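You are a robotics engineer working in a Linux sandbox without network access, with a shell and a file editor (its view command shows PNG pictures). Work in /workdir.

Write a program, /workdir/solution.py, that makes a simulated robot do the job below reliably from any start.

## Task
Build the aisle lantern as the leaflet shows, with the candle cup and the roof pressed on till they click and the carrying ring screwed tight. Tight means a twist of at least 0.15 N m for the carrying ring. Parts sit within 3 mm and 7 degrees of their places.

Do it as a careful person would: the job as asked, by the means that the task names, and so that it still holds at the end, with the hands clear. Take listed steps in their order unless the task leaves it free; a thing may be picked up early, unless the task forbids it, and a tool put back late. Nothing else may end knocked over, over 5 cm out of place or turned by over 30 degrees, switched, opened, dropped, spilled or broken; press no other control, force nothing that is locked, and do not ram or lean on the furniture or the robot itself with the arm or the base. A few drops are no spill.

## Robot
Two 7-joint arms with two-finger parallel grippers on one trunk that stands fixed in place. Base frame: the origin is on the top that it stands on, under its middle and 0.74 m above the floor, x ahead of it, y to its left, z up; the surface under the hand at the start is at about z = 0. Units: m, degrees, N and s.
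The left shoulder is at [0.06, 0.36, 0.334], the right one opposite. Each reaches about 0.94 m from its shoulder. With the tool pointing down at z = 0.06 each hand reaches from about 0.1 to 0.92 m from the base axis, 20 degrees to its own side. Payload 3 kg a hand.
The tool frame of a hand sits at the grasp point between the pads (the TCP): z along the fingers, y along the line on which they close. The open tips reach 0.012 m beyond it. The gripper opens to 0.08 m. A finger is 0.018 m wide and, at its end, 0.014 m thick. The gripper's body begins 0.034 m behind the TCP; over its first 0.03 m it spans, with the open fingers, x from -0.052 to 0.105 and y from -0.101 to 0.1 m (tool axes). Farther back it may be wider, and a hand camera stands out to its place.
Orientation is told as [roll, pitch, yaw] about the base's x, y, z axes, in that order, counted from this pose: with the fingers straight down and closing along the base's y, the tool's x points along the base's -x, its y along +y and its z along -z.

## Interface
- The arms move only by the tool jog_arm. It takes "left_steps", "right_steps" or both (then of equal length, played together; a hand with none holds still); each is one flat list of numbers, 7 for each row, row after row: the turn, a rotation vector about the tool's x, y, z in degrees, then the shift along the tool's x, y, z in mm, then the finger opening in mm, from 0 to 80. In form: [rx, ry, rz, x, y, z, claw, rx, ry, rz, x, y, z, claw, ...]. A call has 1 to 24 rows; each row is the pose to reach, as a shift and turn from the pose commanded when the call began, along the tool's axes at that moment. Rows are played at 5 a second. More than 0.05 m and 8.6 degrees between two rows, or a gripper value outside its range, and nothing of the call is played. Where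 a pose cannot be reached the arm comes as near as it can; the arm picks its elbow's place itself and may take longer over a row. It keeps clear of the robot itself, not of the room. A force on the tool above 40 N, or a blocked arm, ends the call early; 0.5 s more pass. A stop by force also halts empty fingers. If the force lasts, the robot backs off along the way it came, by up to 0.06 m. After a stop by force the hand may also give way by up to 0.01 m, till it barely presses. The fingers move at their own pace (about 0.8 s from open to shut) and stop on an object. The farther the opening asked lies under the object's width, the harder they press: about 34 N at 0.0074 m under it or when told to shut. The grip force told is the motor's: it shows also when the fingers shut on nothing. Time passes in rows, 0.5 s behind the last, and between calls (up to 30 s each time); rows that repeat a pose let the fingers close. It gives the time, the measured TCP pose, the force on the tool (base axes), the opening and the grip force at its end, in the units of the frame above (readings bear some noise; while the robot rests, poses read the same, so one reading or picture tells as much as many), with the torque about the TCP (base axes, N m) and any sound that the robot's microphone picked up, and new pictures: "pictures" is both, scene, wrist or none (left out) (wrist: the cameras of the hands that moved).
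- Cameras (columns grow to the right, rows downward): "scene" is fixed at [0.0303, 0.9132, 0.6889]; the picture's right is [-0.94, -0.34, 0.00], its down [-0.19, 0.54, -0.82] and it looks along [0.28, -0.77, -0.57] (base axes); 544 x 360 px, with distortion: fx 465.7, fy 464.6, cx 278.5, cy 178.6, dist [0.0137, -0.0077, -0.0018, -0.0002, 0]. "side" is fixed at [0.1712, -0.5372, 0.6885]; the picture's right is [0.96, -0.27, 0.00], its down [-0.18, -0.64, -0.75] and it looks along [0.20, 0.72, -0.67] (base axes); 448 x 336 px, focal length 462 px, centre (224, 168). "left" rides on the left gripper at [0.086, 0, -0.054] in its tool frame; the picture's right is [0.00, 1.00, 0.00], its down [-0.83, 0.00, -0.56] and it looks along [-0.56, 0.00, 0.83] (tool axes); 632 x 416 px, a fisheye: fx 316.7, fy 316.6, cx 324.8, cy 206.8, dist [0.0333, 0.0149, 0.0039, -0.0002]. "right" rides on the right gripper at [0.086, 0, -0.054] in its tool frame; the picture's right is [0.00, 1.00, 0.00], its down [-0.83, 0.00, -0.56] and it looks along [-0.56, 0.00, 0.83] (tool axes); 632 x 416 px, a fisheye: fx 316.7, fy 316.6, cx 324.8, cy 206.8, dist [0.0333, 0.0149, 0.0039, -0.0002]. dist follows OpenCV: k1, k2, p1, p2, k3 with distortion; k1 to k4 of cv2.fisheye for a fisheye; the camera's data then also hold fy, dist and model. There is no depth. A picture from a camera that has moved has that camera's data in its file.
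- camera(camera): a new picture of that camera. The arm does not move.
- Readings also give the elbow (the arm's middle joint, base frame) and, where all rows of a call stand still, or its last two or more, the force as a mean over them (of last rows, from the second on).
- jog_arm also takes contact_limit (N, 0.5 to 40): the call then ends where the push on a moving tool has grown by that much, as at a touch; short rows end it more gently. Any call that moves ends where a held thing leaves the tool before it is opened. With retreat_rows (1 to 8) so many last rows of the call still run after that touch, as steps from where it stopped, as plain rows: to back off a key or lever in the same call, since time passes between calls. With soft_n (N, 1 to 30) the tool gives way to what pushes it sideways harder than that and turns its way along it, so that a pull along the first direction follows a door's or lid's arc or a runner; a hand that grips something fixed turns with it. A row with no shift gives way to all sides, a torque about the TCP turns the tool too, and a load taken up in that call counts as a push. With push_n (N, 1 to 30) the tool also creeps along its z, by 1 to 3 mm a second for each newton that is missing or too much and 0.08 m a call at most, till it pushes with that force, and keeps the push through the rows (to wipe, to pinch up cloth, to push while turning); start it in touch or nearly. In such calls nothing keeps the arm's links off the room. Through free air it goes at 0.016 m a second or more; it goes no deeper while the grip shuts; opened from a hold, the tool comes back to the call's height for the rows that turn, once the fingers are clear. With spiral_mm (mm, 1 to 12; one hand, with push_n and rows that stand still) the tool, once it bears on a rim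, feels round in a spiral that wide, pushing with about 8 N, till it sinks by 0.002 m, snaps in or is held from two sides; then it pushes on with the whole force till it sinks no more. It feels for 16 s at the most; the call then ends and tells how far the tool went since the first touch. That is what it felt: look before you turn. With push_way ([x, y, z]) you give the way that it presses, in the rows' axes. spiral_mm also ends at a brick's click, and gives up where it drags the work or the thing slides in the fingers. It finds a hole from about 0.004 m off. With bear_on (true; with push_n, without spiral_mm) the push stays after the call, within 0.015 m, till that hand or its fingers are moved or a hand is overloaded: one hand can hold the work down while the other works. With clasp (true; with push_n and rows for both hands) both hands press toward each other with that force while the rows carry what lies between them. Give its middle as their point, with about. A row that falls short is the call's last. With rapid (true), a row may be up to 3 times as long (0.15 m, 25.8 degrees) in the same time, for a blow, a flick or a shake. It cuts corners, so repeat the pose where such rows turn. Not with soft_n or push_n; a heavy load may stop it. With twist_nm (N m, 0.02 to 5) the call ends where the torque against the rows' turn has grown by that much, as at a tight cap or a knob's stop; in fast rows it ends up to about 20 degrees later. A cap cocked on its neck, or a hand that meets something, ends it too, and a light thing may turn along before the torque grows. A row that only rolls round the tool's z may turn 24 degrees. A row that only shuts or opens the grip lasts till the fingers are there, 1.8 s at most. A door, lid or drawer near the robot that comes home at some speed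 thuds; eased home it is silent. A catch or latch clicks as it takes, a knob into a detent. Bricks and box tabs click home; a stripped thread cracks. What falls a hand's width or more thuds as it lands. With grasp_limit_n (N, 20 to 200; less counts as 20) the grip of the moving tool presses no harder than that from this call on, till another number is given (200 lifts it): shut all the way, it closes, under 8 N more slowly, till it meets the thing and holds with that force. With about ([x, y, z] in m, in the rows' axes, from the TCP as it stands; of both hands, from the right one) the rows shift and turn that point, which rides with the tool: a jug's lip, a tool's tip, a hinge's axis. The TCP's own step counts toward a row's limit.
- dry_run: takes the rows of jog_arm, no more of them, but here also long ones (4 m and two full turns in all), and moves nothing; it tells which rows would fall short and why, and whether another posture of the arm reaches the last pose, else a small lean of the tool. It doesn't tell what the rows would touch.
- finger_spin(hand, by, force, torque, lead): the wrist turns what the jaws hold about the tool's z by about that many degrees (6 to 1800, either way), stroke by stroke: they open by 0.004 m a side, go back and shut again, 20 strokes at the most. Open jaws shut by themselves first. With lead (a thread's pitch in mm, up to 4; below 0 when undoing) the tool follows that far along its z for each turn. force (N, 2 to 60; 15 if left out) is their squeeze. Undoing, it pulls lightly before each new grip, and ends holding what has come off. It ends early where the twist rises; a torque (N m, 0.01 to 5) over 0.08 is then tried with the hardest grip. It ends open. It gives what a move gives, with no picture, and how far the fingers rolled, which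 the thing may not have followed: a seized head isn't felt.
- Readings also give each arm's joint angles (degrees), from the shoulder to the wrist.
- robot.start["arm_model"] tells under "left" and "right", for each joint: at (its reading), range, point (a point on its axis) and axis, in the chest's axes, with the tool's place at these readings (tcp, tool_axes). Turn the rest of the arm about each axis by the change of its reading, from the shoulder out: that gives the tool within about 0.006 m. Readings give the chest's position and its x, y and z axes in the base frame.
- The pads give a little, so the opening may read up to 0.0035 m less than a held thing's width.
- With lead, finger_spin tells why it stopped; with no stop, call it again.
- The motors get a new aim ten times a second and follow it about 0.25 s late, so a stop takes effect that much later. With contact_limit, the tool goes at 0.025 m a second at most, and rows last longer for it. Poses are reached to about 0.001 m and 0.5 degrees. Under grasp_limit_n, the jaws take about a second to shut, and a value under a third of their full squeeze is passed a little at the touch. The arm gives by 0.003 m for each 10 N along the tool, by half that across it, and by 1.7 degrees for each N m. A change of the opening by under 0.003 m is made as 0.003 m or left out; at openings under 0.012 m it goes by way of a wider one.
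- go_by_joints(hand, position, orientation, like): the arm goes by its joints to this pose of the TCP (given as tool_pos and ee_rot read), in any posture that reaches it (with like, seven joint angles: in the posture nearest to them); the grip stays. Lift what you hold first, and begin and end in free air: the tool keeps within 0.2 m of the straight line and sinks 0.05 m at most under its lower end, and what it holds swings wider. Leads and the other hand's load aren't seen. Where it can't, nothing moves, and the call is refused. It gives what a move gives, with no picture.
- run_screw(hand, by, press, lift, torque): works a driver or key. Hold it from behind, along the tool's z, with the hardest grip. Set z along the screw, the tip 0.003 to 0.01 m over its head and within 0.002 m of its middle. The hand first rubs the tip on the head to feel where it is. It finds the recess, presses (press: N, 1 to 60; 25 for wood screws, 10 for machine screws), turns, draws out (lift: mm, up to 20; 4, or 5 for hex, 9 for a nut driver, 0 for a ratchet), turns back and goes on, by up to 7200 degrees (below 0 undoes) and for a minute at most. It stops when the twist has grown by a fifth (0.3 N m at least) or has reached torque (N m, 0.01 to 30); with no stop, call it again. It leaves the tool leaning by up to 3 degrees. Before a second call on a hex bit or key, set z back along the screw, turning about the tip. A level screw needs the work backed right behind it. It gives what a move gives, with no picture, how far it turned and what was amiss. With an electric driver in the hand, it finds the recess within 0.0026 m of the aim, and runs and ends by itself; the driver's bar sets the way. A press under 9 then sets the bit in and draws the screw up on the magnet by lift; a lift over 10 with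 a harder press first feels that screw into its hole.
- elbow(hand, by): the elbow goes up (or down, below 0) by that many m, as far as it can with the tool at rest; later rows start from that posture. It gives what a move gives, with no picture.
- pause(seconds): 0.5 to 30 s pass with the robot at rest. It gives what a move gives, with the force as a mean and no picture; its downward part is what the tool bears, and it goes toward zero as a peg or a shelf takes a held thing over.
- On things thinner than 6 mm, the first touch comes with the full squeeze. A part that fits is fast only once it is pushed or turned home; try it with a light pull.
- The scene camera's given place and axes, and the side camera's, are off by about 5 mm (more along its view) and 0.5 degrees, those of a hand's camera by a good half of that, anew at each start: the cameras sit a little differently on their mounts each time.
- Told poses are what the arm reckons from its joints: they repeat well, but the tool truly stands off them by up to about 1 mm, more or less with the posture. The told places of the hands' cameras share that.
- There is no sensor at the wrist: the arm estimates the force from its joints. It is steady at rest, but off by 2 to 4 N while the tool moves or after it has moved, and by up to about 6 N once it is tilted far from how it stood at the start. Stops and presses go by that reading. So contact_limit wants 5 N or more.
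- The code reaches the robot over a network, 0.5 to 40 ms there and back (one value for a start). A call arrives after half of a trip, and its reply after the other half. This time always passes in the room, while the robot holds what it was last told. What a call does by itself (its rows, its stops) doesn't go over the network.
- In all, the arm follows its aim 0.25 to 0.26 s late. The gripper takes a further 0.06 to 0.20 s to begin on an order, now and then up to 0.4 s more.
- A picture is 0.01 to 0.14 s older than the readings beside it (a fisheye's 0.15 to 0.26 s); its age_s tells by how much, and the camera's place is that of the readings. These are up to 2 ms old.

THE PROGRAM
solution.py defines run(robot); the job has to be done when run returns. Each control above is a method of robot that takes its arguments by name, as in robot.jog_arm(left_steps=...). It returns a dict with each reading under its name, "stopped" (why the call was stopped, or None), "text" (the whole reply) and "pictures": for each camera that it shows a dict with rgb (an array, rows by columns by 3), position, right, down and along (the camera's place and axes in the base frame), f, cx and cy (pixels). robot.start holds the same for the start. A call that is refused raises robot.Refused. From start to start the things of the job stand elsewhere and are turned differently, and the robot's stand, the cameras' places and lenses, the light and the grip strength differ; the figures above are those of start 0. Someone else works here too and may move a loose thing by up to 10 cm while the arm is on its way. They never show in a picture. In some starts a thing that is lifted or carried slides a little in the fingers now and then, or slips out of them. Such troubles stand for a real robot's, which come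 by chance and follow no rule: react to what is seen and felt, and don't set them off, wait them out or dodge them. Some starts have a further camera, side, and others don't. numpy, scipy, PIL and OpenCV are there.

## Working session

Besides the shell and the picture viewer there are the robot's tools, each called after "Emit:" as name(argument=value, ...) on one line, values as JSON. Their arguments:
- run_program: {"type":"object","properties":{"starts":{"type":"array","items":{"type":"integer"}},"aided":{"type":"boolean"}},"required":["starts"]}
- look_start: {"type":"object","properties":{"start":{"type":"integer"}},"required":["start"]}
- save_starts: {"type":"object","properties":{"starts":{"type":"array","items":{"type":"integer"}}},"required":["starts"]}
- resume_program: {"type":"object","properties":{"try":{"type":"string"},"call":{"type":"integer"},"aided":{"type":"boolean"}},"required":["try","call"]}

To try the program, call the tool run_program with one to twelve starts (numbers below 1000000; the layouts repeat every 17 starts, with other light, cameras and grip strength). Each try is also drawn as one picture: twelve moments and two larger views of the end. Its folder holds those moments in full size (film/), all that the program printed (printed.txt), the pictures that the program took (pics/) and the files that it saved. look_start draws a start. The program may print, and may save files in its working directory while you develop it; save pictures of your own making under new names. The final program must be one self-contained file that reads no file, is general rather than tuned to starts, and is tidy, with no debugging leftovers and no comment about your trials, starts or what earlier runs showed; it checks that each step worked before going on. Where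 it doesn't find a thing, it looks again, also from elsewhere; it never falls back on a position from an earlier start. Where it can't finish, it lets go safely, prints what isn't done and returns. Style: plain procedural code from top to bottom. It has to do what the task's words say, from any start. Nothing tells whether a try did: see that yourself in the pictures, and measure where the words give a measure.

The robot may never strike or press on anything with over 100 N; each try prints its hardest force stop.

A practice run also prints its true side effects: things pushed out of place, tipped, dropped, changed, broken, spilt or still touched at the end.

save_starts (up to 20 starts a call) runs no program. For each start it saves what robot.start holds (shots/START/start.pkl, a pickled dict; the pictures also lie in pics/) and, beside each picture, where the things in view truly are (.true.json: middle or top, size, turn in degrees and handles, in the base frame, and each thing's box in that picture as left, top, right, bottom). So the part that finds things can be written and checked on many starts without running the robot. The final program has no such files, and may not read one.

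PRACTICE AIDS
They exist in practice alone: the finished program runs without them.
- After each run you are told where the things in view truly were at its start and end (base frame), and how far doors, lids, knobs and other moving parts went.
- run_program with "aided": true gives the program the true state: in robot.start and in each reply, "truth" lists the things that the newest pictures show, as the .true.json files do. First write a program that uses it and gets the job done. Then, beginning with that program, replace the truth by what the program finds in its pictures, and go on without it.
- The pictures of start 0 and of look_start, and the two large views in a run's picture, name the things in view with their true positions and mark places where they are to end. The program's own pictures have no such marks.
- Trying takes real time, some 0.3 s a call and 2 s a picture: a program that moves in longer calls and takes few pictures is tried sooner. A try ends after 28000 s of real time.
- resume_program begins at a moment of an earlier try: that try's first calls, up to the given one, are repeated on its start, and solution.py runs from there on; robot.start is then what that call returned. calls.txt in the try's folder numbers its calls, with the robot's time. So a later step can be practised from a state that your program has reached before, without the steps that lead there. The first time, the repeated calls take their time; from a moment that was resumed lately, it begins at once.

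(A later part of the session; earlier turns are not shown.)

```bash
cd /workdir; cat src/p6*.py src/p7*.py
```

```text
# ---------------------------------------------------------------- choosing grips

LIFT = 0.14
# For each thing: its width where it is gripped, the opening before the grip and the squeeze in N.
GRIPPED = {"frame": (0.014, 0.034, 200), "cup": (0.0445, 0.062, 200), "candle": (0.0355, 0.054, 20),
           "pane": (0.003, 0.022, 200), "roof": (0.0356, 0.056, 200), "hood": (0.0535, 0.072, 200),
           "ring": (0.0265, 0.068, 200)}
# The grip on the ring's loop for screwing, in the ring's frame.
LOOP_GRIP = shift(z=0.047) @ DOWN


def footing(pose):
    """The pose of a thing that stands. For one that lies, a level pose under its foot end, however it is rolled."""
    if lean(pose) < 45:
        return pose
    return shift(*carried(pose, np.array([0, 0, 0.0056]))[:2]) @ turn("z", heading(pose[:3, 2]))


def pitched(height, pitch):
    """The tool at that height over the table, or as much higher as keeps its tips off it. A pitch raises the camera."""
    tips = 0.012 * np.cos(np.radians(pitch)) + 0.009 * abs(np.sin(np.radians(pitch)))
    return shift(z=max(height, tips + 0.002)) @ turn("y", pitch) @ DOWN


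def grips_for(name, pose, goals, for_building):
    """Pairs of effort and tool pose in the thing's own frame, the plainest first."""
    kind = kind_of(name)
    if kind == "frame":
        # Pushed by a post at its back, the frame digs its front edge into the table.
        ahead = unit(carried(inverse(pose), goals[0][:3, 3]))
        grips = [(0.8 - ahead @ post[:3, 3] / 0.07, shift(z=0.124) @ post @ turn("z", yaw) @ DOWN)
                 for post in (turn("z", corner) @ shift(0.052, 0.052) for corner in QUARTERS) for yaw in QUARTERS
                 if ahead @ post[:3, 3] > -0.01]
    elif kind == "ring" and for_building:
        # The other hand needs the side of the loop free, so the camera is turned or raised from there.
        grips = [(pitch / 30, inverse(pose) @ footing(pose) @ turn("z", yaw) @ pitched(0.0155, pitch))
                 for yaw, pitch in ((0, 0), (180, 30), (180, 45))]
    elif kind == "ring":
        grips = [(abs(pitch) / 40 + effort, np.array([
            inverse(pose) @ footing(pose) @ shift(along) @ turn("z", side + yaw) @ pitched(0.0155, pitch)
            for side in (0, 180) for yaw in yaws])) for pitch in (0, 15, -18, 30, 42)
            for effort, along, yaws in ((0, 0, (0, -15, 15)), (0.6, 0.003, (-45, -30, 30, 45)), (1.2, 0.02, (60, 75, 90, 105, 120)))]
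    else:
        height = {"cup": 0.038, "candle": 0.036, "pane": 0.114, "roof": 0.063, "hood": 0.013}[kind]
        pitches = (0,) if for_building and kind in ("cup", "candle", "roof") else (0, 15, -18, 30, -30, 42, 52, 62)
        grips = [(max(pitch / 30, -pitch / 20) + abs(aside) * 40, shift(aside) @ pitched(height, pitch))
                 for pitch in pitches for aside in ((0, 0.02, -0.02) if kind == "pane" else (0,))]
    return sorted(grips, key=lambda grip: grip[0])


def alike(name, poses):
    """All the poses in which a thing looks as it does in one of these."""
    period = 360 if name == "frame" else PERIODS.get(kind_of(name), 15)
    return np.array([pose @ turn("z", angle) for pose in poses for angle in range(0, 360, period)])


def height_over(goal):
    """From how far up a thing is lowered to a goal, so that it clears the frame's posts."""
    return max(0.08, 0.16 - goal[2, 3])


def best_reach(job, hand, name, poses, grip, height):
    """The easiest of the thing's poses at which to hold it in that grip, coming down from that height, or None."""
    tools = poses @ grip
    poses = np.broadcast_to(poses, tools.shape)
    postures, costs = postures_for(job, hand, tools)
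    paths = [postures]
    for part in (0.5, 1):
        postures, reached = solve(job.arms[hand], shift(z=part * height) @ tools, postures)
        costs = np.where(reached, np.maximum(costs, strain(job.arms[hand], postures)), np.inf)
        paths.insert(0, postures)
    costs += np.abs(postures - posture_of(job, hand)).mean(axis=1) / 500 + failures_near(job, hand, postures)
    around = surroundings(job, hand, [name])
    best = None
    for index in np.argsort(costs):
        if costs[index] >= (best.cost if best else 2.5):
            break
        path = np.array(paths)[:, index]
        gap = clearance(job, hand, path, around, GRIPPED[kind_of(name)][1]).min()
        cost = costs[index] + 0.01 / np.clip(gap, 1e-4, 0.03) - 1 / 3
        if gap > 0.006 and cost < (best.cost if best else np.inf):
            best = SimpleNamespace(hand=hand, cost=cost, pose=poses[index], tool=tools[index], postures=path,
                                   height=height)
    return best


def plan_grip(job, name, pose, goals, hands=HANDS, for_building=True):
    """The easiest way to grip a thing at that pose with which it can also be put at one of the goals, or None."""
    best = None
    for (effort, grip), hand in itertools.product(grips_for(name, pose, goals, for_building), hands):
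        if best and best.cost < effort + 0.15:
            break
        plan = best_reach(job, hand, name, alike(name, [pose]), grip, LIFT)
        if plan and goals:
            arrival = best_reach(job, hand, name, alike(name, goals), inverse(plan.pose) @ plan.tool, height_over(goals[0]))
            plan.cost += arrival.cost if arrival else np.inf
        if plan and plan.cost + effort < (best.cost if best else np.inf):
            best = plan
            best.cost += effort
            best.for_building = for_building
    return best


def free_places(job, name):
    """Poses at which a thing can be put aside, the roomiest first."""
    if kind_of(name) == "pane":
        slots = [job.things["block"] @ slot for slot in SLOTS]
        return [slot for slot in slots if all(distance(slot, job.things[pane]) > 0.02 for pane in job.rack[1:])]
    places = grid_of((0.4, 0.05), (0.2, 0.4), 0.02)
    room = cKDTree(footprints(job, [name])).query(places)[0] - 1.42 * shape_of(name).high[0]
    room = np.minimum(room, np.min(-places @ job.table[:, :2].T - job.table[:, 2], axis=1) - 0.12)
    merit = np.minimum(room, 0.08) - 0.15 * np.linalg.norm(places - (0.38, 0), axis=1)
    chosen = []
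    for index in np.argsort(-merit):
        if room[index] > 0.02 and all(np.linalg.norm(places[index] - other) > 0.07 for other in chosen):
            chosen.append(places[index])
    if name == "ring":
        rest = turn("z", -heading(job.things[name][:3, 2])) @ shift(*-job.things[name][:2, 3]) @ job.things[name]
        return [shift(*place) @ turn("z", yaw) @ rest for place in chosen[:5] for yaw in QUARTERS]
    return [shift(*place) for place in chosen[:8]]


def handy_places(job, name, goals, hands):
    """Yields the free places from which a thing can be taken to one of the goals, the awkward ones last."""
    awkward = []
    for spot in free_places(job, name):
        plan = plan_grip(job, name, spot, goals, hands)
        if plan and plan.cost < 1.2:
            yield spot
        elif plan:
            awkward.append((plan.cost, spot))
    for _, spot in sorted(awkward, key=lambda pair: pair[0]):
        yield spot


def roomier_place(job, hemmed=None):
    """The pose to slide the frame to, away from the arms, the mast and a thing that it hems in, or None."""
    frame = job.things["frame"]
    steps = grid_of(np.zeros(2), 0.15, 0.006)
    places = frame[:2, 3] + steps
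    posts = np.array([arm.points[0, :2] for arm in job.arms.values()] + [(0, 0)])
    lack = np.max(np.array([0.275, 0.275, 0.25]) - cdist(places, posts), axis=1).clip(0)
    if hemmed:
        lack += (0.3 - np.linalg.norm(places - job.things[hemmed][:2, 3], axis=1)).clip(0) / 2
    here = np.argmin(np.linalg.norm(steps, axis=1))
    others = np.vstack([carried(inverse(frame) @ pose, form.shell) for form, pose in standing(job, job.lantern)])
    tree = cKDTree(others[:, :2])
    gaps = np.min([tree.query(part * steps @ frame[:2, :2], p=np.inf)[0] for part in np.linspace(0, 1, 12)], axis=0)
    free = gaps > min(0.08, gaps[here] - 0.001)
    best = np.argmin(np.where(free, 5 * lack + np.linalg.norm(steps, axis=1), np.inf))
    return shift(*steps[best]) @ frame if lack[here] - lack[best] > 0.012 else None


def imagined(job, gone, **placed):
    """The job as it would stand with some things gone and some at other poses."""
    things = {name: pose for name, pose in job.things.items() if name not in gone}
    return SimpleNamespace(**{**vars(job), "things": {**things, **placed}})


def effort_to_grip(job, name):
    plan = plan_grip(job, name, job.things[name], [], for_building=False)
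    return plan.cost if plan else 10


def blocker_of(job, hemmed):
    """The loose neighbour whose absence would help most to grip the last of the hemmed things."""
    name = hemmed[-1]
    loose = [other for other in ("cup", "candle", "roof", "hood", "ring") if other not in job.lantern + hemmed]
    if not set(job.lantern) & set(PANES) and roomier_place(job, name) is not None:
        loose.append("frame")
    near = [other for other in loose if distance(job.things[other], job.things[name]) < 0.25]
    if not near:
        raise Trouble(f"the hands cannot get at the {name}")
    return min(near, key=lambda other: effort_to_grip(imagined(job, group_of(job, other)), name)
               + distance(job.things[other], job.things[name]))


def plan_screwing(job, hand):
    """Postures with the tool upright over the stud, the wrist rolled from one end of its range to the other in the
    way that tightens, or None if the hand has no room for that."""
    arm = job.arms[hand]
    plan = best_reach(job, hand, "ring", alike("hood", [job.things["frame"]]), shift(z=0.215) @ LOOP_GRIP, 0.08)
    if plan is None or plan.cost > 1.5:
        return None
    postures = np.repeat(plan.postures[-1:], 31, axis=0)
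    postures[:, 6] = np.linspace(arm.low[6] + 12, arm.high[6] - 12, 31)[::int(np.sign(arm.axes[6] @ arm.tool[:3, 2]))]
    return postures if clearance(job, hand, postures, surroundings(job, hand, ["ring"])).min() > 0.003 else None


def plan_hand_over(job, giver):
    """The easiest postures for the giver to hold the ring out and for the taker to stand off from its loop."""
    taker = OTHER[giver]
    side = 1 if taker == "left" else -1
    toward_giver = -job.held[giver].in_tool[2, :3]
    rings = np.array([shift(x, -0.03 * side, z) @ turn("zxz", (90 - heading(toward_giver), tilt, 90 + 90 * side + yaw))
                      for x in (0.36, 0.44) for z in (0.34, 0.42) for yaw in (-25, 0, 25) for tilt in (45, 65, 85)])
    offers = rings @ inverse(job.held[giver].in_tool)
    giving, effort = postures_for(job, giver, offers)
    gaps = clearance(job, giver, giving, surroundings(job, giver))
    best = None
    for grip in (LOOP_GRIP, turn("z", 180) @ LOOP_GRIP):
        if grip[:2, 0] @ unit(toward_giver[:2]) > 0.3:
            continue
        taking, costs = postures_for(job, taker, rings @ grip)
        waiting, reached = solve(job.arms[taker], rings @ grip @ shift(z=-0.12), taking)
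        costs = np.where(reached, effort + np.maximum(costs, strain(job.arms[taker], waiting)), np.inf)
        for index in np.argsort(costs)[:12]:
            gap = clearance(job, taker, waiting[index, None], surroundings(job, taker, other_posture=giving[index]), 0.024)
            cost = costs[index] + 0.01 / np.clip(min(gap[0], gaps[index]), 1e-4, 0.04)
            if cost < (best.cost if best else 5):
                best = SimpleNamespace(cost=cost, grip=grip, offer=offers[index], giving=giving[index],
                                       waiting=waiting[index])
    return best


# ---------------------------------------------------------------- taking things and putting them down


def anchor_of(job, name):
    """The thing that shows best where this one is."""
    group = group_of(job, name)
    return "roof" if "roof" in group else group[0]


def look_for(job, hand, name):
    """Finds a thing anew in a picture. Returns how far it is from where it was thought to be."""
    anchor = anchor_of(job, name)
    before = job.things[anchor]
    if not locate(job, [take_view(job, hand)], anchor):
        rise(job, hand, 0.3)
        find_again(job, anchor)
        return np.inf
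    points = shape_of(anchor).shell
    return np.linalg.norm(carried(footing(job.things[anchor]), points) - carried(footing(before), points), axis=1).max()


def tool_for(job, hand, name, spot, height=0.0):
    """The tool's pose that brings the load, or else the tool itself, that high over a spot on a thing."""
    grip = inverse(job.held[hand].in_tool) if hand in job.held else np.eye(4)
    return shift(z=height) @ footing(job.things[name]) @ spot @ grip


def close_in(job, plan, name, spot, low):
    """Goes to a low height over a spot on a thing and checks its place by sight. Returns False if it has moved."""
    hand = plan.hand
    travel(job, hand, shift(z=plan.height) @ plan.tool, plan.postures)
    moved = look_for(job, hand, name)
    if moved > 0.012:
        return False
    if moved > 0.004:
        move_freely(job, hand, tool_for(job, hand, name, spot, plan.height))
    for _ in range(3):
        if not move(job, hand, tool_for(job, hand, name, spot, low), contact_limit=10):
            job.failed[hand].append(plan.postures[0])
            break
        if look_for(job, hand, name) > 0.012:
            break
        if distance(tool_for(job, hand, name, spot, low), job.aim[hand]) < 0.0025:
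            return True
    rise(job, hand, plan.tool[2, 3] + plan.height)
    return False


def grasp(job, hand, name, in_tool, width, squeeze, tolerance=0.003):
    """Shuts the fingers on a thing. Returns False, with the fingers open again, if they do not find its width."""
    opening = job.opening[hand]
    set_opening(job, hand, 0, grasp_limit_n=squeeze)
    found = job.now[hand + "_grip_width"]
    if abs(found - width) > tolerance or found < 0.001:
        print("grasp found", found)
        set_opening(job, hand, opening)
        return False
    job.held[hand] = SimpleNamespace(name=name, in_tool=in_tool, width=found, opening=opening)
    return True


def release(job, hand):
    load = job.held.pop(hand)
    job.things[load.name] = tool_of(job, hand) @ load.in_tool
    set_opening(job, hand, load.opening)


def take(job, name, plan):
    """Grips a thing as planned. Returns False, with the hand up again, if that has to be planned anew."""
    hand = plan.hand
    width, opening, squeeze = GRIPPED[kind_of(name)]
    grip = inverse(footing(job.things[name])) @ plan.tool
    variant = inverse(job.things[name]) @ plan.pose
    top = carried(job.things[name], shape_of(name).shell)[:, 2].max()
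    set_opening(job, hand, opening)
    low = max(top + 0.025 - plan.tool[2, 3], 0.11 - (plan.tool @ job.mounts[hand])[2, 3])
    if not close_in(job, plan, name, grip, low):
        return False
    tool = tool_for(job, hand, name, grip)
    move(job, hand, tool, contact_limit=8)
    if distance(job.aim[hand], tool) < 0.002:
        tolerance = 0.03 if name == "ring" and not plan.for_building else 0.003
        if grasp(job, hand, name, inverse(job.aim[hand]) @ job.things[name] @ variant, width, squeeze, tolerance):
            return True
    job.failed[hand].append(plan.postures[0])
    rise(job, hand, plan.tool[2, 3] + plan.height)
    return False


def lift(job, hand):
    """Lifts what the hand has gripped off its place."""
    rise(job, hand, job.aim[hand][2, 3] + LIFT)
    if job.held[hand].name in job.rack:
        job.rack.remove(job.held[hand].name)


def put_down(job, hand, spots):
    """Sets the load down at the first of the spots that the hand can reach."""
    load = job.held[hand]
    take_view(job, hand)
    for spot in spots:
        plan = best_reach(job, hand, load.name, alike(load.name, [spot]), inverse(load.in_tool), LIFT)
        if plan:
            travel(job, hand, shift(z=LIFT) @ plan.tool, plan.postures)
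            take_view(job, hand)
            move(job, hand, shift(z=-0.001) @ plan.pose @ inverse(load.in_tool), contact_limit=6)
            if distance(tool_of(job, hand) @ load.in_tool, plan.pose) < 0.005:
                release(job, hand)
                job.things[load.name] = plan.pose
                if kind_of(load.name) == "pane":
                    job.rack.append(load.name)
            rise(job, hand, plan.tool[2, 3] + LIFT)
            if hand not in job.held:
                return
    raise Trouble(f"no place to put the {load.name} down")


def slide_frame(job, goal):
    """Slides the frame over the table by one of its posts."""
    plan = plan_grip(job, "frame", job.things["frame"], [goal])
    if plan is None:
        raise Trouble("no grip on the frame")
    if take(job, "frame", plan):
        hand = plan.hand
        load = job.held.pop(hand)
        move(job, hand, shift(z=0.002) @ job.aim[hand])
        move(job, hand, shift(z=0.002) @ goal @ inverse(load.in_tool), contact_limit=15)
        frame = tool_of(job, hand) @ load.in_tool
        relocate(job, "frame", shift(*frame[:2, 3]) @ turn("z", heading(frame[:3, 0])))
        move(job, hand, job.things["frame"] @ inverse(load.in_tool), contact_limit=8)
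        set_opening(job, hand, load.opening)
        rise(job, hand, plan.tool[2, 3] + LIFT)
        look_for(job, hand, "frame")


def move_aside(job, name, spots, hemmed=()):
    """Moves a thing to one of the spots, or else moves what keeps the hands from it."""
    if plan_grip(job, name, job.things[name], [], for_building=False):
        for spot in spots:
            plan = plan_grip(job, name, job.things[name], [spot], for_building=False)
            if plan:
                if take(job, name, plan):
                    lift(job, plan.hand)
                    put_down(job, plan.hand, [spot] + free_places(job, name))
                return
    blocker = blocker_of(job, [*hemmed, name])
    if blocker == "frame":
        slide_frame(job, roomier_place(job, name))
    else:
        move_aside(job, blocker, free_places(job, blocker), [*hemmed, name])


def fetch(job, name, seats, hands=HANDS):
    """Lifts a thing in a grip with which it can be put into one of its seats in the frame. Returns the hand."""
    for _ in range(12):
        for hand, load in job.held.items():
            if load.name == name:
                return hand
        goals = [job.things["frame"] @ seat for seat in seats]
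        plan = plan_grip(job, name, job.things[name], goals, hands)
        if plan is None:
            move_aside(job, name, handy_places(job, name, goals, hands))
        elif take(job, name, plan):
            lift(job, plan.hand)
    raise Trouble(f"cannot get hold of the {name}")
```

```bash
cd /workdir; cat src/p8*.py; cat dev/harness.py
```

```text
# ---------------------------------------------------------------- building the lantern

# For each part: the height of its foot when it is seated, and how far above that it first meets the lantern.
SEATS = {"cup": (0.018, 0.007), "candle": (0.051, 0.0145), "pane": (0.018, 0.124), "roof": (0.135, 0.007),
         "hood": (0.203, 0.023), "ring": (0.219, 0.007)}


def seats_for(job, name):
    """The poses in the frame at which a part can go."""
    if name == "ring":
        return [shift(z=SEATS[name][0]) @ turn("z", angle) for angle in range(0, 360, 30)]
    if kind_of(name) != "pane":
        return [shift(z=SEATS[name][0])]
    panes = [job.things[part] for part in job.lantern if kind_of(part) == "pane"]
    return [groove for groove in GROOVES if all(distance(job.things["frame"] @ groove, pane) > 0.02 for pane in panes)]


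def height_of_load(job, hand):
    return (tool_of(job, hand) @ job.held[hand].in_tool)[2, 3]


def push(job, hand, force):
    """Presses straight down with that force."""
    down = (-tool_of(job, hand)[2, :3]).tolist()
    jog(job, hand, [(np.zeros(6), job.opening[hand])] * 12, push_n=force, push_way=down)


def ease(job, hand):
    """Lets the arm's spring relax until the tool barely presses."""
    excess = job.now[hand + "_ft_force"][2] - 3
    if excess > 1:
        move(job, hand, shift(z=0.0003 * excess) @ job.aim[hand])
        job.aim[hand] = tool_of(job, hand)


def enter_grooves(job, hand, seat):
    """Dips one corner of the pane into its groove and draws it up to that groove's floor, so that the other
    corner clears its post. Returns the seat, or None if the pane met something."""
    away = -np.sign((job.things["frame"] @ seat)[:3, 0] @ job.aim[hand][:3, 0])
    steps = ([(-1.5, -7, 3.5)] * 3 + [(-1.5, depth, 3.5) for depth in (-5, -3, -1.5, -0.5, 0.5)]
             + [(along, 0.5, 3.5) for along in (-1.5, -0.5, 0.5, 1, 1)]
             + [(1, depth, 3.5) for depth in (1.5, 2.5, 3.5, 4.5)] + [(0.7, 6, 2.5), (0.4, 8, 1.2), (0, 10, 0), (0, 12, 0)])
    spots = [seat @ shift(away * along / 1000, 0, SEATS["pane"][1] - depth / 1000) @ turn("y", away * tilt)
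             for along, depth, tilt in steps]
    tools = [tool_for(job, hand, "frame", spot) for spot in spots]
    return seat if pass_through(job, hand, tools, contact_limit=7) else None


def feel_in(job, hand, seat):
    """Lowers the part slowly past where it meets the lantern, and a little aside each time it lands on a rim.
    Returns the seat as it was felt, or None."""
    entry = SEATS[job.held[hand].name][1]
    along, across = (job.aim[hand][:3, :2].T @ job.things["frame"][:3, :3])[:, :2]
    for x, y in ((0, 0), (1, 0), (-1, 0), (0, 1), (0, -1), (1.3, 1.3), (-1.3, -1.3), (-1.3, 1.3), (1.3, -1.3)):
        felt = shift(*(x * along + y * across) / 1000) @ seat
        move(job, hand, tool_for(job, hand, "frame", felt, entry + 0.004), contact_limit=9)
        if move(job, hand, tool_for(job, hand, "frame", felt, entry - 0.004), 0.008, contact_limit=7):
            return felt
        print("rim", x, y, round(height_of_load(job, hand) - seat[2, 3], 4))
    return None


def lower(job, hand, seat):
    """Lowers the part in the hand from just over its seat. Returns whether it went down into it."""
    kind = kind_of(job.held[hand].name)
    height, entry = SEATS[kind]
    felt = (enter_grooves if kind == "pane" else feel_in)(job, hand, seat)
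    if felt is None:
        return False
    for limit in (7, 9):
        if height + 0.0025 < height_of_load(job, hand) < height + entry - 0.002:
            move(job, hand, tool_for(job, hand, "frame", felt, -0.0005), contact_limit=limit)
    print(kind, "down", round(height_of_load(job, hand) - height, 4), job.now[hand + "_ft_force"], job.clicked)
    return height_of_load(job, hand) < height + 0.0035


def is_seated(job, hand, seat):
    """Looks whether the part in the hand sits at its seat."""
    look_for(job, hand, "frame")
    error = difference(job.things["frame"] @ seat, tool_of(job, hand) @ job.held[hand].in_tool)
    print(job.held[hand].name, "seated", np.round(error[:3] * 1000, 1), np.round(np.degrees(error[3:]), 1))
    return np.linalg.norm(error[:3]) < 0.004 and np.degrees(np.linalg.norm(error[3:5])) < 5


def insert(job, hand):
    """Sets the part in the hand into its seat, and keeps hold of it. Returns the seat."""
    load = job.held[hand]
    for _ in range(6):
        goals = [job.things["frame"] @ seat for seat in seats_for(job, load.name)]
        plan = best_reach(job, hand, load.name, alike(load.name, goals), inverse(load.in_tool), height_over(goals[0]))
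        if plan is None:
            put_down(job, hand, free_places(job, load.name))
            raise Trouble(f"the {load.name} cannot be set in with this grip")
        seat = inverse(job.things["frame"]) @ plan.pose
        job.clicked = False
        if close_in(job, plan, "frame", seat, SEATS[kind_of(load.name)][1] + 0.008):
            if lower(job, hand, seat) and (job.clicked or is_seated(job, hand, seat)):
                return seat
            rise(job, hand, plan.tool[2, 3] + plan.height)
    raise Trouble(f"the {load.name} does not go in")


def press_home(job, hand, forces):
    """Presses the part in the hand down, harder each time, until it clicks."""
    for force in forces:
        if not job.clicked:
            push(job, hand, force)
            print("pressed", force, job.clicked, round(height_of_load(job, hand), 4), job.now[hand + "_ft_force"])
    if not job.clicked:
        raise Trouble(f"the {job.held[hand].name} did not click")


def install(job, name):
    """Fetches a part and sets it into the lantern."""
    hand = fetch(job, name, seats_for(job, name))
    seat = insert(job, hand)
    if name in ("cup", "roof"):
        press_home(job, hand, (22, 27, 30) if name == "cup" else (28, 30, 30))
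    ease(job, hand)
    release(job, hand)
    job.things[name] = job.things["frame"] @ seat
    job.lantern.append(name)
    job.failed = {hand: [] for hand in HANDS}
    rise(job, hand, job.aim[hand][2, 3] + height_over(seat))


def sight_ring(job, taker, ring):
    """Finds the ring in the other hand; it may have swung between the fingers and rolled round its own axis."""
    view, giver = take_view(job, taker), OTHER[taker]
    blockers = view.blockers + [(hand_shape(job.held[giver].width), tool_of(job, giver))]
    guesses = [tool_of(job, giver) @ turn("y", swung) @ inverse(tool_of(job, giver)) @ ring @ turn("z", roll)
               for swung in (0, -6, 6, -13, 13) for roll in (0, -20, 20, -40, 40, -65, 65)]
    seen, match = best_fit(view, SHAPES["ring"], guesses, ring, (0.0015, 0.0015, 0.001, 0.03, 0.03, 0.2), blockers)
    print("ring seen", round(match, 2), np.round(difference(ring, seen), 4))
    return seen if match > 0.3 else ring


def hand_over(job, giver):
    """Passes the ring to the other hand, which takes it by the loop with the nut pointing away."""
    taker = OTHER[giver]
    plan = plan_hand_over(job, giver)
    if plan is None:
        put_down(job, giver, free_places(job, "ring"))
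        raise Trouble("the ring cannot be handed over with this grip")
    set_opening(job, taker, 0.024)
    travel(job, giver, plan.offer, plan.giving[None])
    follow(job, taker, plan.waiting)
    ring = tool_of(job, giver) @ job.held[giver].in_tool
    for stand_off in (0.045, 0.025):
        ring = sight_ring(job, taker, ring)
        move_freely(job, taker, ring @ plan.grip @ shift(z=-stand_off))
    taken = (move(job, taker, ring @ plan.grip, contact_limit=8)
             and grasp(job, taker, "ring", inverse(plan.grip), 0.0055, 200))
    if taken:
        release(job, giver)
    move(job, taker, ring @ plan.grip @ shift(z=-0.12), 0.1)
    if not taken:
        raise Trouble("the other hand missed the ring")


def twist(job, hand, angle, sink, rows, **options):
    """Sinks the tool that far, so that it bears on the lantern, and turns it. Returns the angle that it turned."""
    before = tool_of(job, hand)
    jog(job, hand, [(np.r_[0, 0, sink, 0, 0, np.radians(part)], 0) for part in np.linspace(0, angle, rows)], **options)
    return (heading(before[:3, 0]) - heading(tool_of(job, hand)[:3, 0]) + 30) % 360 - 30


def let_go_of_ring(job, hand):
    """Opens the fingers. Returns the torque with which the ring held against them until then."""
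    torque = job.now[hand + "_ft_torque"][2]
    job.held[hand].opening = 0.06
    release(job, hand)
    job.aim[hand] = tool_of(job, hand)
    return torque - job.now[hand + "_ft_torque"][2]


def grip_loop(job, hand, foot):
    """Grips the loop of the ring on the stud, with the tool's roll as it is."""
    yaw = heading(-tool_of(job, hand)[:3, 0])
    move(job, hand, shift(*job.things["roof"][:2, 3], foot) @ turn("z", yaw) @ LOOP_GRIP, contact_limit=8)
    if not grasp(job, hand, "ring", inverse(LOOP_GRIP), 0.0055, 200):
        raise Trouble("the fingers missed the ring's loop")


def screw_down(job, hand):
    """Turns the ring by half turns until it is tight."""
    roll = plan_screwing(job, hand)[:, 6]
    way = np.sign(roll[-1] - roll[0])
    turned, sink = 0, 0.0015
    let_go_of_ring(job, hand)
    if job.popped:
        grip_loop(job, hand, 0.219)
        push(job, hand, 28)
        ease(job, hand)
        let_go_of_ring(job, hand)
    for _ in range(16):
        if (posture_of(job, hand)[6] - roll[0]) * way > 180:
            jog(job, hand, [(np.radians([0, 0, 0, 0, 0, -22.5 * min(row, 8)]), 0.06) for row in range(1, 10)])
        if look_for(job, hand, "roof") > 0.006:
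            sink = 0.0035
        grip_loop(job, hand, max(0.215, 0.219 - 0.00125 * turned / 360))
        stroke = min(180, (roll[-1] - posture_of(job, hand)[6]) * way)
        turned += twist(job, hand, stroke, sink, 24, twist_nm=0.45)
        stopped = job.now["stopped"]
        if stopped:
            turned += twist(job, hand, 5, sink, 6)
        force = job.now[hand + "_ft_force"]
        torque = let_go_of_ring(job, hand)
        print("stroke", round(turned), bool(stopped), force, round(torque, 2))
        if torque > 0.3 and turned > 800:
            return
    raise Trouble("the ring does not get tight")


def fit_ring(job):
    """Fetches the ring, sets it on the stud and screws it tight."""
    givers = [OTHER[hand] for hand in HANDS if plan_screwing(job, hand) is not None]
    hand = fetch(job, "ring", [], givers)
    if job.held[hand].width > 0.015:
        hand_over(job, hand)
        hand = OTHER[hand]
    insert(job, hand)
    ease(job, hand)
    screw_down(job, hand)
    job.lantern.append("ring")
    rise(job, hand, 0.36)


def make_room(job, hemmed=None):
    """Slides the frame away from the arms' feet, and from a thing that it hems in, if the hands lack room there."""
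    for _ in range(4):
        goal = roomier_place(job, hemmed)
        if goal is None:
            return
        slide_frame(job, goal)


def keep_ring_in_reach(job):
    """Slides the frame away from the ring, while that can still be done, if the lantern would hem the ring in."""
    frame = job.things["frame"]
    finished = imagined(job, PANES, **{name: frame @ shift(z=SEATS[name][0]) for name in ("roof", "hood")})
    if effort_to_grip(finished, "ring") > 2.6:
        make_room(job, "ring")


def begin(robot):
    start = robot.start
    job = SimpleNamespace(robot=robot, now=start, arms={hand: read_arm(start, hand) for hand in HANDS}, things={},
                          held={}, opening={hand: 0.08 for hand in HANDS},
                          lantern=["frame"], rack=["block"], clicked=False, popped=False, fallen=None,
                          failed={hand: [] for hand in HANDS})
    job.aim = {hand: tool_of(job, hand) for hand in HANDS}
    views = {name: read_view(picture) for name, picture in start["pictures"].items()}
    job.mounts = {hand: inverse(tool_of(job, hand)) @ views[hand].camera for hand in HANDS}
    job.table, job.wall = find_table(views.values())
    return job


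def recover(job):
    """Takes the hands up after a step has failed, and looks for what has fallen."""
    for hand in HANDS:
        if hand not in job.held:
            set_opening(job, hand, max(job.opening[hand], 0.03))
        rise(job, hand, 0.3)
    if job.fallen:
        name, job.fallen = job.fallen, None
        find_fallen(job, name)


def find_fallen(job, name):
    job.things[name] = shift(*job.things[name][:2, 3])
    find_again(job, name)


def build(job, name):
    if name == "frame":
        make_room(job)
    elif name == "ring":
        fit_ring(job)
    else:
        if name == PANES[0]:
            keep_ring_in_reach(job)
        install(job, name)


def run(robot):
    job = begin(robot)
    for hand in HANDS:
        rise(job, hand, 0.4)
    first_survey(job)
    for name in ["frame", "cup", "candle", *PANES, "roof", "hood", "ring"]:
        for attempt in range(10):
            try:
                if attempt:
                    recover(job)
                build(job, name)
                break
            except Trouble as trouble:
                print("Trouble:", trouble)
        else:
            print("Not done:", name)
            return
import pickle,time,sys,traceback,functools,numpy as np
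import sol, truth
LOG=[]; TAG=['']; TRUE={}; JOB=[None]; CALLS=[]
class Spy:
    def __init__(s,r,verbose=False):
        s._r=r; s.start=r.start; s.Refused=r.Refused; s.last=r.start; s.v=verbose; s.truth=[]; s.n=0
    def __getattr__(s,n):
        f=getattr(s._r,n)
        def call(**k):
            r=f(**k); s.n+=1
            if 'left_tool_pos' in r: s.last=r
            CALLS.append((TAG[0],n,k,{a:b for a,b in r.items() if a!='pictures'}))
            for c,p in (r.get('pictures') or {}).items():
                LOG.append((TAG[0],c,{**s.last,**r,'pictures':{c:p}}))
                s.truth=r.get('truth') or []
                TRUE.clear(); TRUE.update(truth.true_things(s.truth))
            if n=='go_by_joints' and 'like' in k:
                d=np.array(r[k['hand']+'_joint angles'])-k['like']
                if np.abs(d).max()>10: print('  [posture off]',k['hand'],np.round(k['like']),np.round(d))
            if n in('jog_arm','go_by_joints','pause'):
                ex=[l[:150] for l in r['text'].split('\n') if l.startswith('heard') or 'out of reach' in l]
                if r.get('stopped') and 'as much as was asked' not in r['stopped']: ex.append(r['stopped'][:90])
                if ex and s.v: print(f'  [{s.n} t{r["time_s"]:.0f} {TAG[0]}]',ex)
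            return r
        return call
def err(name,pose):
    c=[v for k,v in TRUE.items() if sol.kind_of(k)==sol.kind_of(name)]
    if not c: return ''
    t=min(c,key=lambda v:sol.distance(v,pose)); per=sol.PERIODS.get(sol.kind_of(name),0)
    if name=='ring': per=0
    d=(pose[:3,3]-t[:3,3])*1000; a=(sol.heading(pose[:3,0])-sol.heading(t[:3,0])+per/2)%per-per/2 if per else 0
    return f'err({d[0]:.1f},{d[1]:.1f},{d[2]:.1f};{a:.0f})'
def wrap(name,after=None,tag=None):
    f=getattr(sol,name)
    @functools.wraps(f)
    def g(*a,**k):
        old=TAG[0]
        if tag: TAG[0]=tag(*a,**k)
        try: r=f(*a,**k)
        finally: TAG[0]=old
        if after: after(r,*a,**k)
        return r
    setattr(sol,name,g)
STATE={}
def snap():
    j=JOB[0]
    if j is not None: STATE[len(LOG)-1]=pickle.loads(pickle.dumps({k:v for k,v in vars(j).items() if k not in('robot','now','arms')}))
def instrument():
    def begun(r,*a): JOB[0]=r
    wrap('begin',begun)
    wrap('take_view',lambda r,*a:snap())
    def looked(r,job,hand,name,*a):
        an=sol.anchor_of(job,name); t=f'  #{len(LOG)-1} look {hand[0]} {an} moved {r*1000:.1f} {err(an,job.things[an])}'
        if hand in job.held:
            l=job.held[hand]; t+=f' | {l.name} {err(l.name,sol.tool_of(job,hand)@l.in_tool)}'
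        print(t)
    wrap('look_for',looked)
    def took(r,job,name,plan): print(f'take {name} {plan.hand} cost {plan.cost:.1f} lean {180-sol.lean(plan.tool):.0f} ->',r,job.now[plan.hand+'_grip_width'],'t',job.now['time_s'])
    wrap('take',took,lambda job,name,plan:'take '+name)
    wrap('insert',None,lambda job,hand,*a:'ins '+job.held[hand].name)
    wrap('install',None,lambda job,name:name)
    wrap('put_down',lambda r,*a:print('put down'),lambda job,hand,*a:'put '+job.held[hand].name)
    wrap('hand_over',lambda r,*a:print('handed over'),lambda *a:'hand over'); wrap('screw_down',None,lambda *a:'screw')
    wrap('slide_frame',lambda r,*a:print('slid frame'))
    wrap('find_again',lambda r,job,name:print('found again',name),lambda job,name:'find '+name)
def save(): pickle.dump(LOG,open('log.pkl','wb')); pickle.dump((STATE,CALLS),open('state.pkl','wb'))
def main(robot,fn=None):
    out=sys.stdout; sys.stdout=open('trace.txt','w',buffering=1)
    instrument(); t0=time.time(); spy=Spy(robot,True)
    try: (fn or sol.run)(spy)
    except Exception: traceback.print_exc(file=sys.stdout)
    print('END calls',spy.n,'pics',len(LOG),'sim',spy.last['time_s'],'real',round(time.time()-t0),'cpu',round(time.process_time()))
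    save(); sys.stdout=out
SKIP=set()
def skip_fallen(spy):
    ff=sol.find_fallen; inst=sol.install
    def find_fallen(job,name):
        at=job.things[name][:3,3].copy(); hand='left' if at[1]>0.05 else 'right'
        print('FALLEN',name,np.round(at,3)); n0=len(LOG)
        place=np.array([*at[:2],0.33]); b=job.arms[hand].points[0,:2]; d=np.linalg.norm(place[:2]-b)
        if d<0.33: place[:2]=b+(place[:2]-b)/d*0.33
        try: sol.look_round(job,hand,place)
        except sol.Trouble as t: print(t)
        ts={}
        for l in LOG[n0:]:
            for t in l[2].get('truth') or []:
                if sol.kind_of(name) in t['name']: ts[str(t['centre'])]=t
        for t in ts.values(): print('   truth',t['name'],t['centre'],t['yaw'],t['tilt'])
        bad=sol.kind_of(name)=='pane' or name!='ring' and any(t['tilt']>15 for t in ts.values() if truth.NAMES[t['name']]==name)
        if bad:
            SKIP.add(name); job.things[name]=sol.shift(5,5,0)
            if name in job.rack: job.rack.remove(name)
        else: ff(job,name)
    sol.find_fallen=find_fallen
    sol.install=lambda job,name: None if name in SKIP else inst(job,name)
def batch(spy):
    skip_fallen(spy); sol.run(spy)
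def number(): 
    import os; return int(os.getcwd().split('start')[-1])
def survey(spy):
    job=sol.begin(spy)
    for h in sol.HANDS: sol.rise(job,h,0.4)
    sol.first_survey(job); return job
def drop(job,hand,rows,tilt=0):
    """lift at the usual pace and let go in the given row"""
    load=job.held.pop(hand); T=job.aim[hand]
    R=[(sol.difference(T,sol.shift(z=0.0175*min(i,8))@T@sol.turn('y',-tilt*min(i,8)/8)),0 if i<rows else min(0.08,load.width+0.005)) for i in range(1,11)]
    sol.jog(job,hand,R); job.things[load.name]=T@load.in_tool; job.now=job.robot.pause(seconds=2)
def report(job,hand,name,round_=True):
    n0=len(LOG); at=job.things[name][:3,3]
    if round_:
        place=np.array([*at[:2],0.3]); b=job.arms[hand].points[0,:2]; d=np.linalg.norm(place[:2]-b)
        if d<0.33: place[:2]=b+(place[:2]-b)/d*0.33
        sol.look_round(job,hand,place)
    else: sol.take_view(job,hand)
    ts={}
    for l in LOG[n0:]:
        for t in l[2].get('truth') or []:
            if truth.NAMES.get(t['name'])==sol.kind_of(name): ts[str(t['centre'])]=t
    return list(ts.values()),n0
def drops(spy):
    job=survey(spy); n=number(); rng=np.random.default_rng(n); k=n%4
    sol.make_room(job)
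    for p in sol.PANES[:k]: sol.install(job,p)
    name=sol.PANES[k]; slot=job.things[name]
    for trial in range(5):
        plan=sol.plan_grip(job,name,job.things[name],[],for_building=False)
        if not sol.take(job,name,plan): continue
        rows=int(rng.integers(2,6)); drop(job,plan.hand,rows); job.things[name]=slot
        ts,n0=report(job,plan.hand,name,False)
        if any(np.linalg.norm(np.array(t['centre'])-sol.carried(slot,np.array([0,0,0.0615])))<0.005 for t in ts): print('DROP back in slot',rows); continue
        ts,n0=report(job,plan.hand,name); B=sol.inverse(job.things['block'])
        for t in ts:
            if t['tilt']>5 or t['centre'][2]<0.06: print('DROP',name,rows,'pics',n0,'in block',np.round(sol.carried(B,np.array(t['centre'])),3),'yaw',round(t['yaw']-sol.heading(job.things['block'][:3,0])),'tilt',t['tilt'],t['foot_top_z'])
        break
    for name in ('candle','cup')[::1 if n%2 else -1]:
        for trial in range(4):
            plan=sol.plan_grip(job,name,job.things[name],[],for_building=False)
            if plan is None: break
            if not sol.take(job,name,plan): continue
            rows=int(rng.integers(3,8)); tilt=0 if trial<1 else 30+10*trial; drop(job,plan.hand,rows,tilt)
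            ts,n0=report(job,plan.hand,name)
            print('DROP',name,rows,tilt,'pics',n0,np.round(job.things[name][:2,3],3),[(t['centre'],t['yaw'],t['tilt']) for t in ts])
            if not ts or ts[0]['tilt']>10: del job.things[name]; break
            job.things[name]=sol.shift(*ts[0]['centre'][:2])
```

```bash
cd /workdir; ls runs | tail -14; grep -h "no way there" runs/025*/trace.txt | cut -c1-400 | head; cat dev/calls.py dev/kin.py dev/kin.sh dev/ringfit.py dev/crops.py dev/truth.py
```

```text
024_start31
024_start33
025_start35
025_start36
025_start37
025_start41
025_start42
025_start43
025_start44
025_start45
025_start46
025_start48
025_start49
025_start54
    raise Trouble(f"the {hand} arm has no way there: {refusal}") from None
sol.Trouble: the right arm has no way there: it found no way there; nothing moved
    raise Trouble(f"the {hand} arm has no way there: {refusal}") from None
sol.Trouble: the right arm has no way there: it found no way there; nothing moved
    raise Trouble(f"the {hand} arm has no way there: {refusal}") from None
sol.Trouble: the right arm has no way there: it found no way there; nothing moved
    raise Trouble(f"the {hand} arm has no way there: {refusal}") from None
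sol.Trouble: the right arm has no way there: it found no way there; nothing moved
    raise Trouble(f"the {hand} arm has no way there: {refusal}") from None
sol.Trouble: the right arm has no way there: it found no way there; nothing moved
import sys,pickle,numpy as np
S,C=pickle.load(open(f'/workdir/runs/{sys.argv[1]}/state.pkl','rb'))
a,b=int(sys.argv[2]),int(sys.argv[3]); full=len(sys.argv)>4
for i in range(a,min(b,len(C))+1):
    tag,n,k,r=C[i-1]
    if n in('camera',): continue
    h=k.get('hand') or ('left' if 'left_steps' in k else 'right' if 'right_steps' in k else None)
    if h is None: continue
    st=k.get(h+'_steps'); o={x:(np.round(y,2).tolist() if isinstance(y,list) else y) for x,y in k.items() if 'steps' not in x and x not in('hand','position','orientation','like')}
    print(i,tag,n[:3],h[0],f't{r["time_s"]:.1f}',(len(st)//7,np.round(st[-7:],1).tolist()) if st else '',o,r[h+'_tool_pos'],r[h+'_ee_rot'],'F',r[h+'_ft_force'],'T',r[h+'_ft_torque'],'w',r[h+'_grip_width'],[l[:60] for l in r['text'].split('\n') if l.startswith('heard')],(r['stopped'] or '')[:60])
    if full: print(r['text'])
"""Kinematic dry run of the job's logic with perfect sight."""
import sys,time,pickle,traceback,numpy as np
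import sol, truth
from sol import *
lay=pickle.load(open('/workdir/dev/layouts.pkl','rb'))
class Refused(Exception): pass
class Fake:
    Refused=Refused
    def __init__(s,st):
        s.start=st; s.arms={h:read_arm(st,h) for h in HANDS}; s.q={h:np.array(st[h+'_joint angles'],float) for h in HANDS}; s.w={h:0.08 for h in HANDS}
        for a in s.arms.values(): a.high[3]+=4
        s.n=0
    def read(s,stopped=None):
        r={'stopped':stopped,'text':'','time_s':0}; s.n+=1
        for h in HANDS:
            T=tool_poses(s.arms[h],s.q[h][None])[0]
            r.update({h+'_tool_pos':T[:3,3].tolist(),h+'_ee_rot':Rotation.from_matrix((T@DOWN)[:3,:3]).as_euler('xyz',degrees=True).tolist(),h+'_joint angles':s.q[h].tolist(),h+'_grip_width':s.w[h],h+'_ft_force':[0,0,0],h+'_ft_torque':[0,0,0]})
        return r
    def go_by_joints(s,hand,position,orientation,like):
        s.q[hand]=solve(s.arms[hand],(shift(*position)@turn('xyz',orientation)@DOWN)[None],np.array([like]))[0][0]; return s.read()
    def jog_arm(s,left_steps=None,right_steps=None,**o):
        for h,st in(('left',left_steps),('right',right_steps)):
            if st:
                rows=np.reshape(st,(-1,7)); T=tool_poses(s.arms[h],s.q[h][None])[0]
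                for r in rows[np.unique(np.r_[np.arange(0,len(rows),4),len(rows)-1])]:
                    s.q[h]=solve(s.arms[h],nudged(T,np.r_[r[3:6]/1000,np.radians(r[:3])])[None],s.q[h][None])[0][0]
                s.w[h]=max(rows[-1,6]/1000,0.003)
        return s.read()
    def pause(s,**k): return s.read()
OUT=[]
def d(p): return f"{p.hand[0]}{p.cost:.1f}/{np.degrees(np.arcsin(p.tool[2,0])):.0f}"
def patch():
    sol.take_view=lambda job,hand:SimpleNamespace(blockers=[]); sol.look_for=lambda *a:0; sol.take_note=lambda job:None
    sol.fit=lambda view,form,pose,*a:(pose,1.0-difference(a[0],pose)[5]**2); sol.press_home=lambda *a:None; sol.screw_down=lambda *a:None; sol.print=lambda *a:OUT.append('| '+' '.join(map(str,a))) if str(a[0]).startswith('Not') else None
    def grasp(job,hand,name,in_tool,width,squeeze,tol=0):
        job.held[hand]=SimpleNamespace(name=name,in_tool=in_tool,width=width,opening=job.opening[hand]); set_opening(job,hand,width); return True
    sol.grasp=grasp
    take=sol.take
    def t(job,name,plan):
        r=take(job,name,plan); OUT.append(f'{name[:2]}:{d(plan)}'+('' if r else '!')); return r
    sol.take=t
    put=sol.put_down
    def p(job,hand,spots): put(job,hand,spots); OUT.append('>')
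    sol.put_down=p
def things_of(s,seed=None):
    things={**{k:v for k,v in truth.layout(s).items() if k=='leaflet'},**{k:v.copy() for k,v in lay[s].items()}}
    if seed:
        rng=np.random.default_rng(seed)
        for name in rng.permutation(['frame','cup','candle','roof','hood','ring'])[:3]:
            for _ in range(100):
                a=rng.uniform(0,2*np.pi); c=shift(*things[name][:2,3]); P=shift(*rng.uniform(0.04,0.1)*np.array([np.cos(a),np.sin(a)]))@c@turn('z',rng.uniform(-180,180))@inverse(c)@things[name]
                pts=carried(P,shape_of(name).shell)[:,:2]
                oth=np.vstack([carried(v,shape_of(k).shell)[:,:2] for k,v in things.items() if k!=name])
                if cKDTree(oth).query(pts)[0].min()>0.025 and cdist(pts,[(0,0),(0.06,0.36),(0.06,-0.36)]).min(axis=0).__gt__([0.1,0.14,0.14]).all() and P[0,3]>0.08 and P[1,3]>-0.36: things[name]=P; break
    return things
def go(s,seed=None):
    st=pickle.load(open(f'/workdir/shots/{s}/start.pkl','rb')); robot=Fake(st); OUT.clear()
    def survey(job):
        job.things=things_of(s,seed); job.rack+=PANES
        job.things.update({pane: job.things["block"] @ slot for pane, slot in zip(PANES, SLOTS)})
        job.table=np.array([[1,0,-0.75],[-1,0,-0.1],[0,1,-0.7],[0,-1,-0.45]]) if s==5 else job.table
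        go.job=job
    sol.first_survey=survey
    t0=time.time()
    try: sol.run(robot)
    except Exception as e: OUT.append('FAIL '+(str(e) if isinstance(e,Trouble) else traceback.format_exc()[-500:]))
    print(s,seed or '',' '.join(OUT),f'({time.time()-t0:.0f}s)',flush=True)
if __name__=='__main__':
    patch()
    for s in eval(sys.argv[1]): go(*s) if isinstance(s,tuple) else go(s)
#!/bin/bash
cd /workdir/dev; export OMP_NUM_THREADS=1
python3 kin.py "list($1)[0::2]" > /tmp/a.txt 2>&1 & python3 kin.py "list($1)[1::2]" > /tmp/b.txt 2>&1; wait; cat /tmp/a.txt /tmp/b.txt | sort -n -s
import sys,pickle,numpy as np,cv2
import sol,truth
from sol import *
def load(run):
    L=pickle.load(open(f'/workdir/runs/{run}/log.pkl','rb')); S,C=pickle.load(open(f'/workdir/runs/{run}/state.pkl','rb')); return L,S,C
def view_of(L,S,i):
    tag,h,r=L[i]; st=S[i]
    job=SimpleNamespace(**st,now=r); v=read_view(r['pictures'][h]); v.hand=h; v.tool=tool_of(job,h); v.camera=v.tool@st['mounts'][h]
    v.blockers=[(hand_shape(r[h+'_grip_width']),v.tool)]; v.rgb=r['pictures'][h]['rgb']
    return job,v
def draw(v,items,crop,scale):
    im=cv2.resize(v.rgb[crop[1]:crop[3],crop[0]:crop[2],::-1],None,fx=scale,fy=scale,interpolation=cv2.INTER_CUBIC)
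    for form,pose in items:
        p=pixels_of(v,carried(pose,form.edges[seen_edges(v,form,pose,v.blockers),:3]))
        for x,y in (p-crop[:2]+0.5)*scale: cv2.circle(im,(int(x),int(y)),1,(0,255,0),-1)
    return im
if __name__=='__main__':
    ims=[]
    for run,i in (('024_start19',73),('024_start22',66),('024_start31',58)):
        L,S,C=load(run); job,v=view_of(L,S,i); pose=v.tool@job.held[v.hand].in_tool
        c=pixels_of(v,carried(pose,np.array([0,0,0.022]))).astype(int); crop=np.r_[c-[55,70],c+[55,70]]
        ims.append(np.vstack([draw(v,[],crop,4),draw(v,[(SHAPES['ring'],pose)],crop,4)]))
    cv2.imwrite('/workdir/view/s.png',np.hstack(ims))
def job_at(run,i,call=None):
    L,S,C=load(run); st=pickle.load(open(f'/workdir/shots/{int(run.split("start")[1])%17}/start.pkl','rb'))
    job=SimpleNamespace(**S[i],now=C[call-1][3] if call else L[i][2],arms={h:read_arm(st,h) for h in HANDS},robot=None)
    return job
from ringfit import *
from sheet import sheet
def crops(items,r=55,scale=2.5,cols=8):
    ims=[];labs=[]
    for run,idx,c in items:
        L,S,C=load(run)
        for i in idx:
            job,v=view_of(L,S,i); p=pixels_of(v,np.array(c)).astype(int); im=np.pad(v.rgb[...,::-1],((300,300),(300,300),(0,0))); p=np.clip(p+300,r,[932-r,716-r]) 
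            ims.append(im[p[1]-r:p[1]+r,p[0]-r:p[0]+r]); labs.append(f'{run[-2:]}/{i}')
    sheet(ims,'/workdir/view/s.png',cols,scale,labs)
if __name__=='__main__': eval('crops('+sys.argv[1]+')')
import json,glob,pickle,numpy as np
import sol
from sol import *
NAMES={'lantern frame':'frame','votive candle':'candle','lantern pane':'pane','chimney hood':'hood','candle cup':'cup','lantern roof':'roof','carrying ring':'ring','leaflet':'leaflet','pane block':'block'}
def true_pose(t):
    k=NAMES[t['name']]; c=t['centre']
    if k=='ring' and t['tilt']>20:
        R=turn('z',t['yaw'])@turn('x',t['tilt'])
        return shift(*c)@R@shift(z=-0.0275)
    return shift(c[0],c[1],c[2]-t['size'][2]/2 if k!='leaflet' else 0)@turn('z',t['yaw'])
def true_things(ts):
    out={}; n=0
    for t in ts:
        if t['name'] not in NAMES: continue
        k=NAMES[t['name']]
        if k=='pane': n+=1; k=f'pane {n}'
        out[k]=true_pose(t)
    return out
def layout(s):
    best={}; panes=[]
    for f in sorted(glob.glob(f'/workdir/shots/{s%17}/pics/*.true.json')):
        for t in json.load(open(f))['things']:
            if t['name']=='lantern pane':
                if not any(p['centre']==t['centre'] for p in panes): panes.append(t)
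            else: best[t['name']]=t
    return true_things(list(best.values())+panes)
def fake_job(s):
    st=pickle.load(open(f'/workdir/shots/{s}/start.pkl','rb'))
    job=SimpleNamespace(robot=None,now=st,arms={h:read_arm(st,h) for h in HANDS},things=layout(s),held={},opening={h:0.08 for h in HANDS},wall=np.array([1,0,0,0.75]))
    job.lantern=['frame']; job.failed={h:[] for h in HANDS}; job.rack=['block']+PANES
    return job
```

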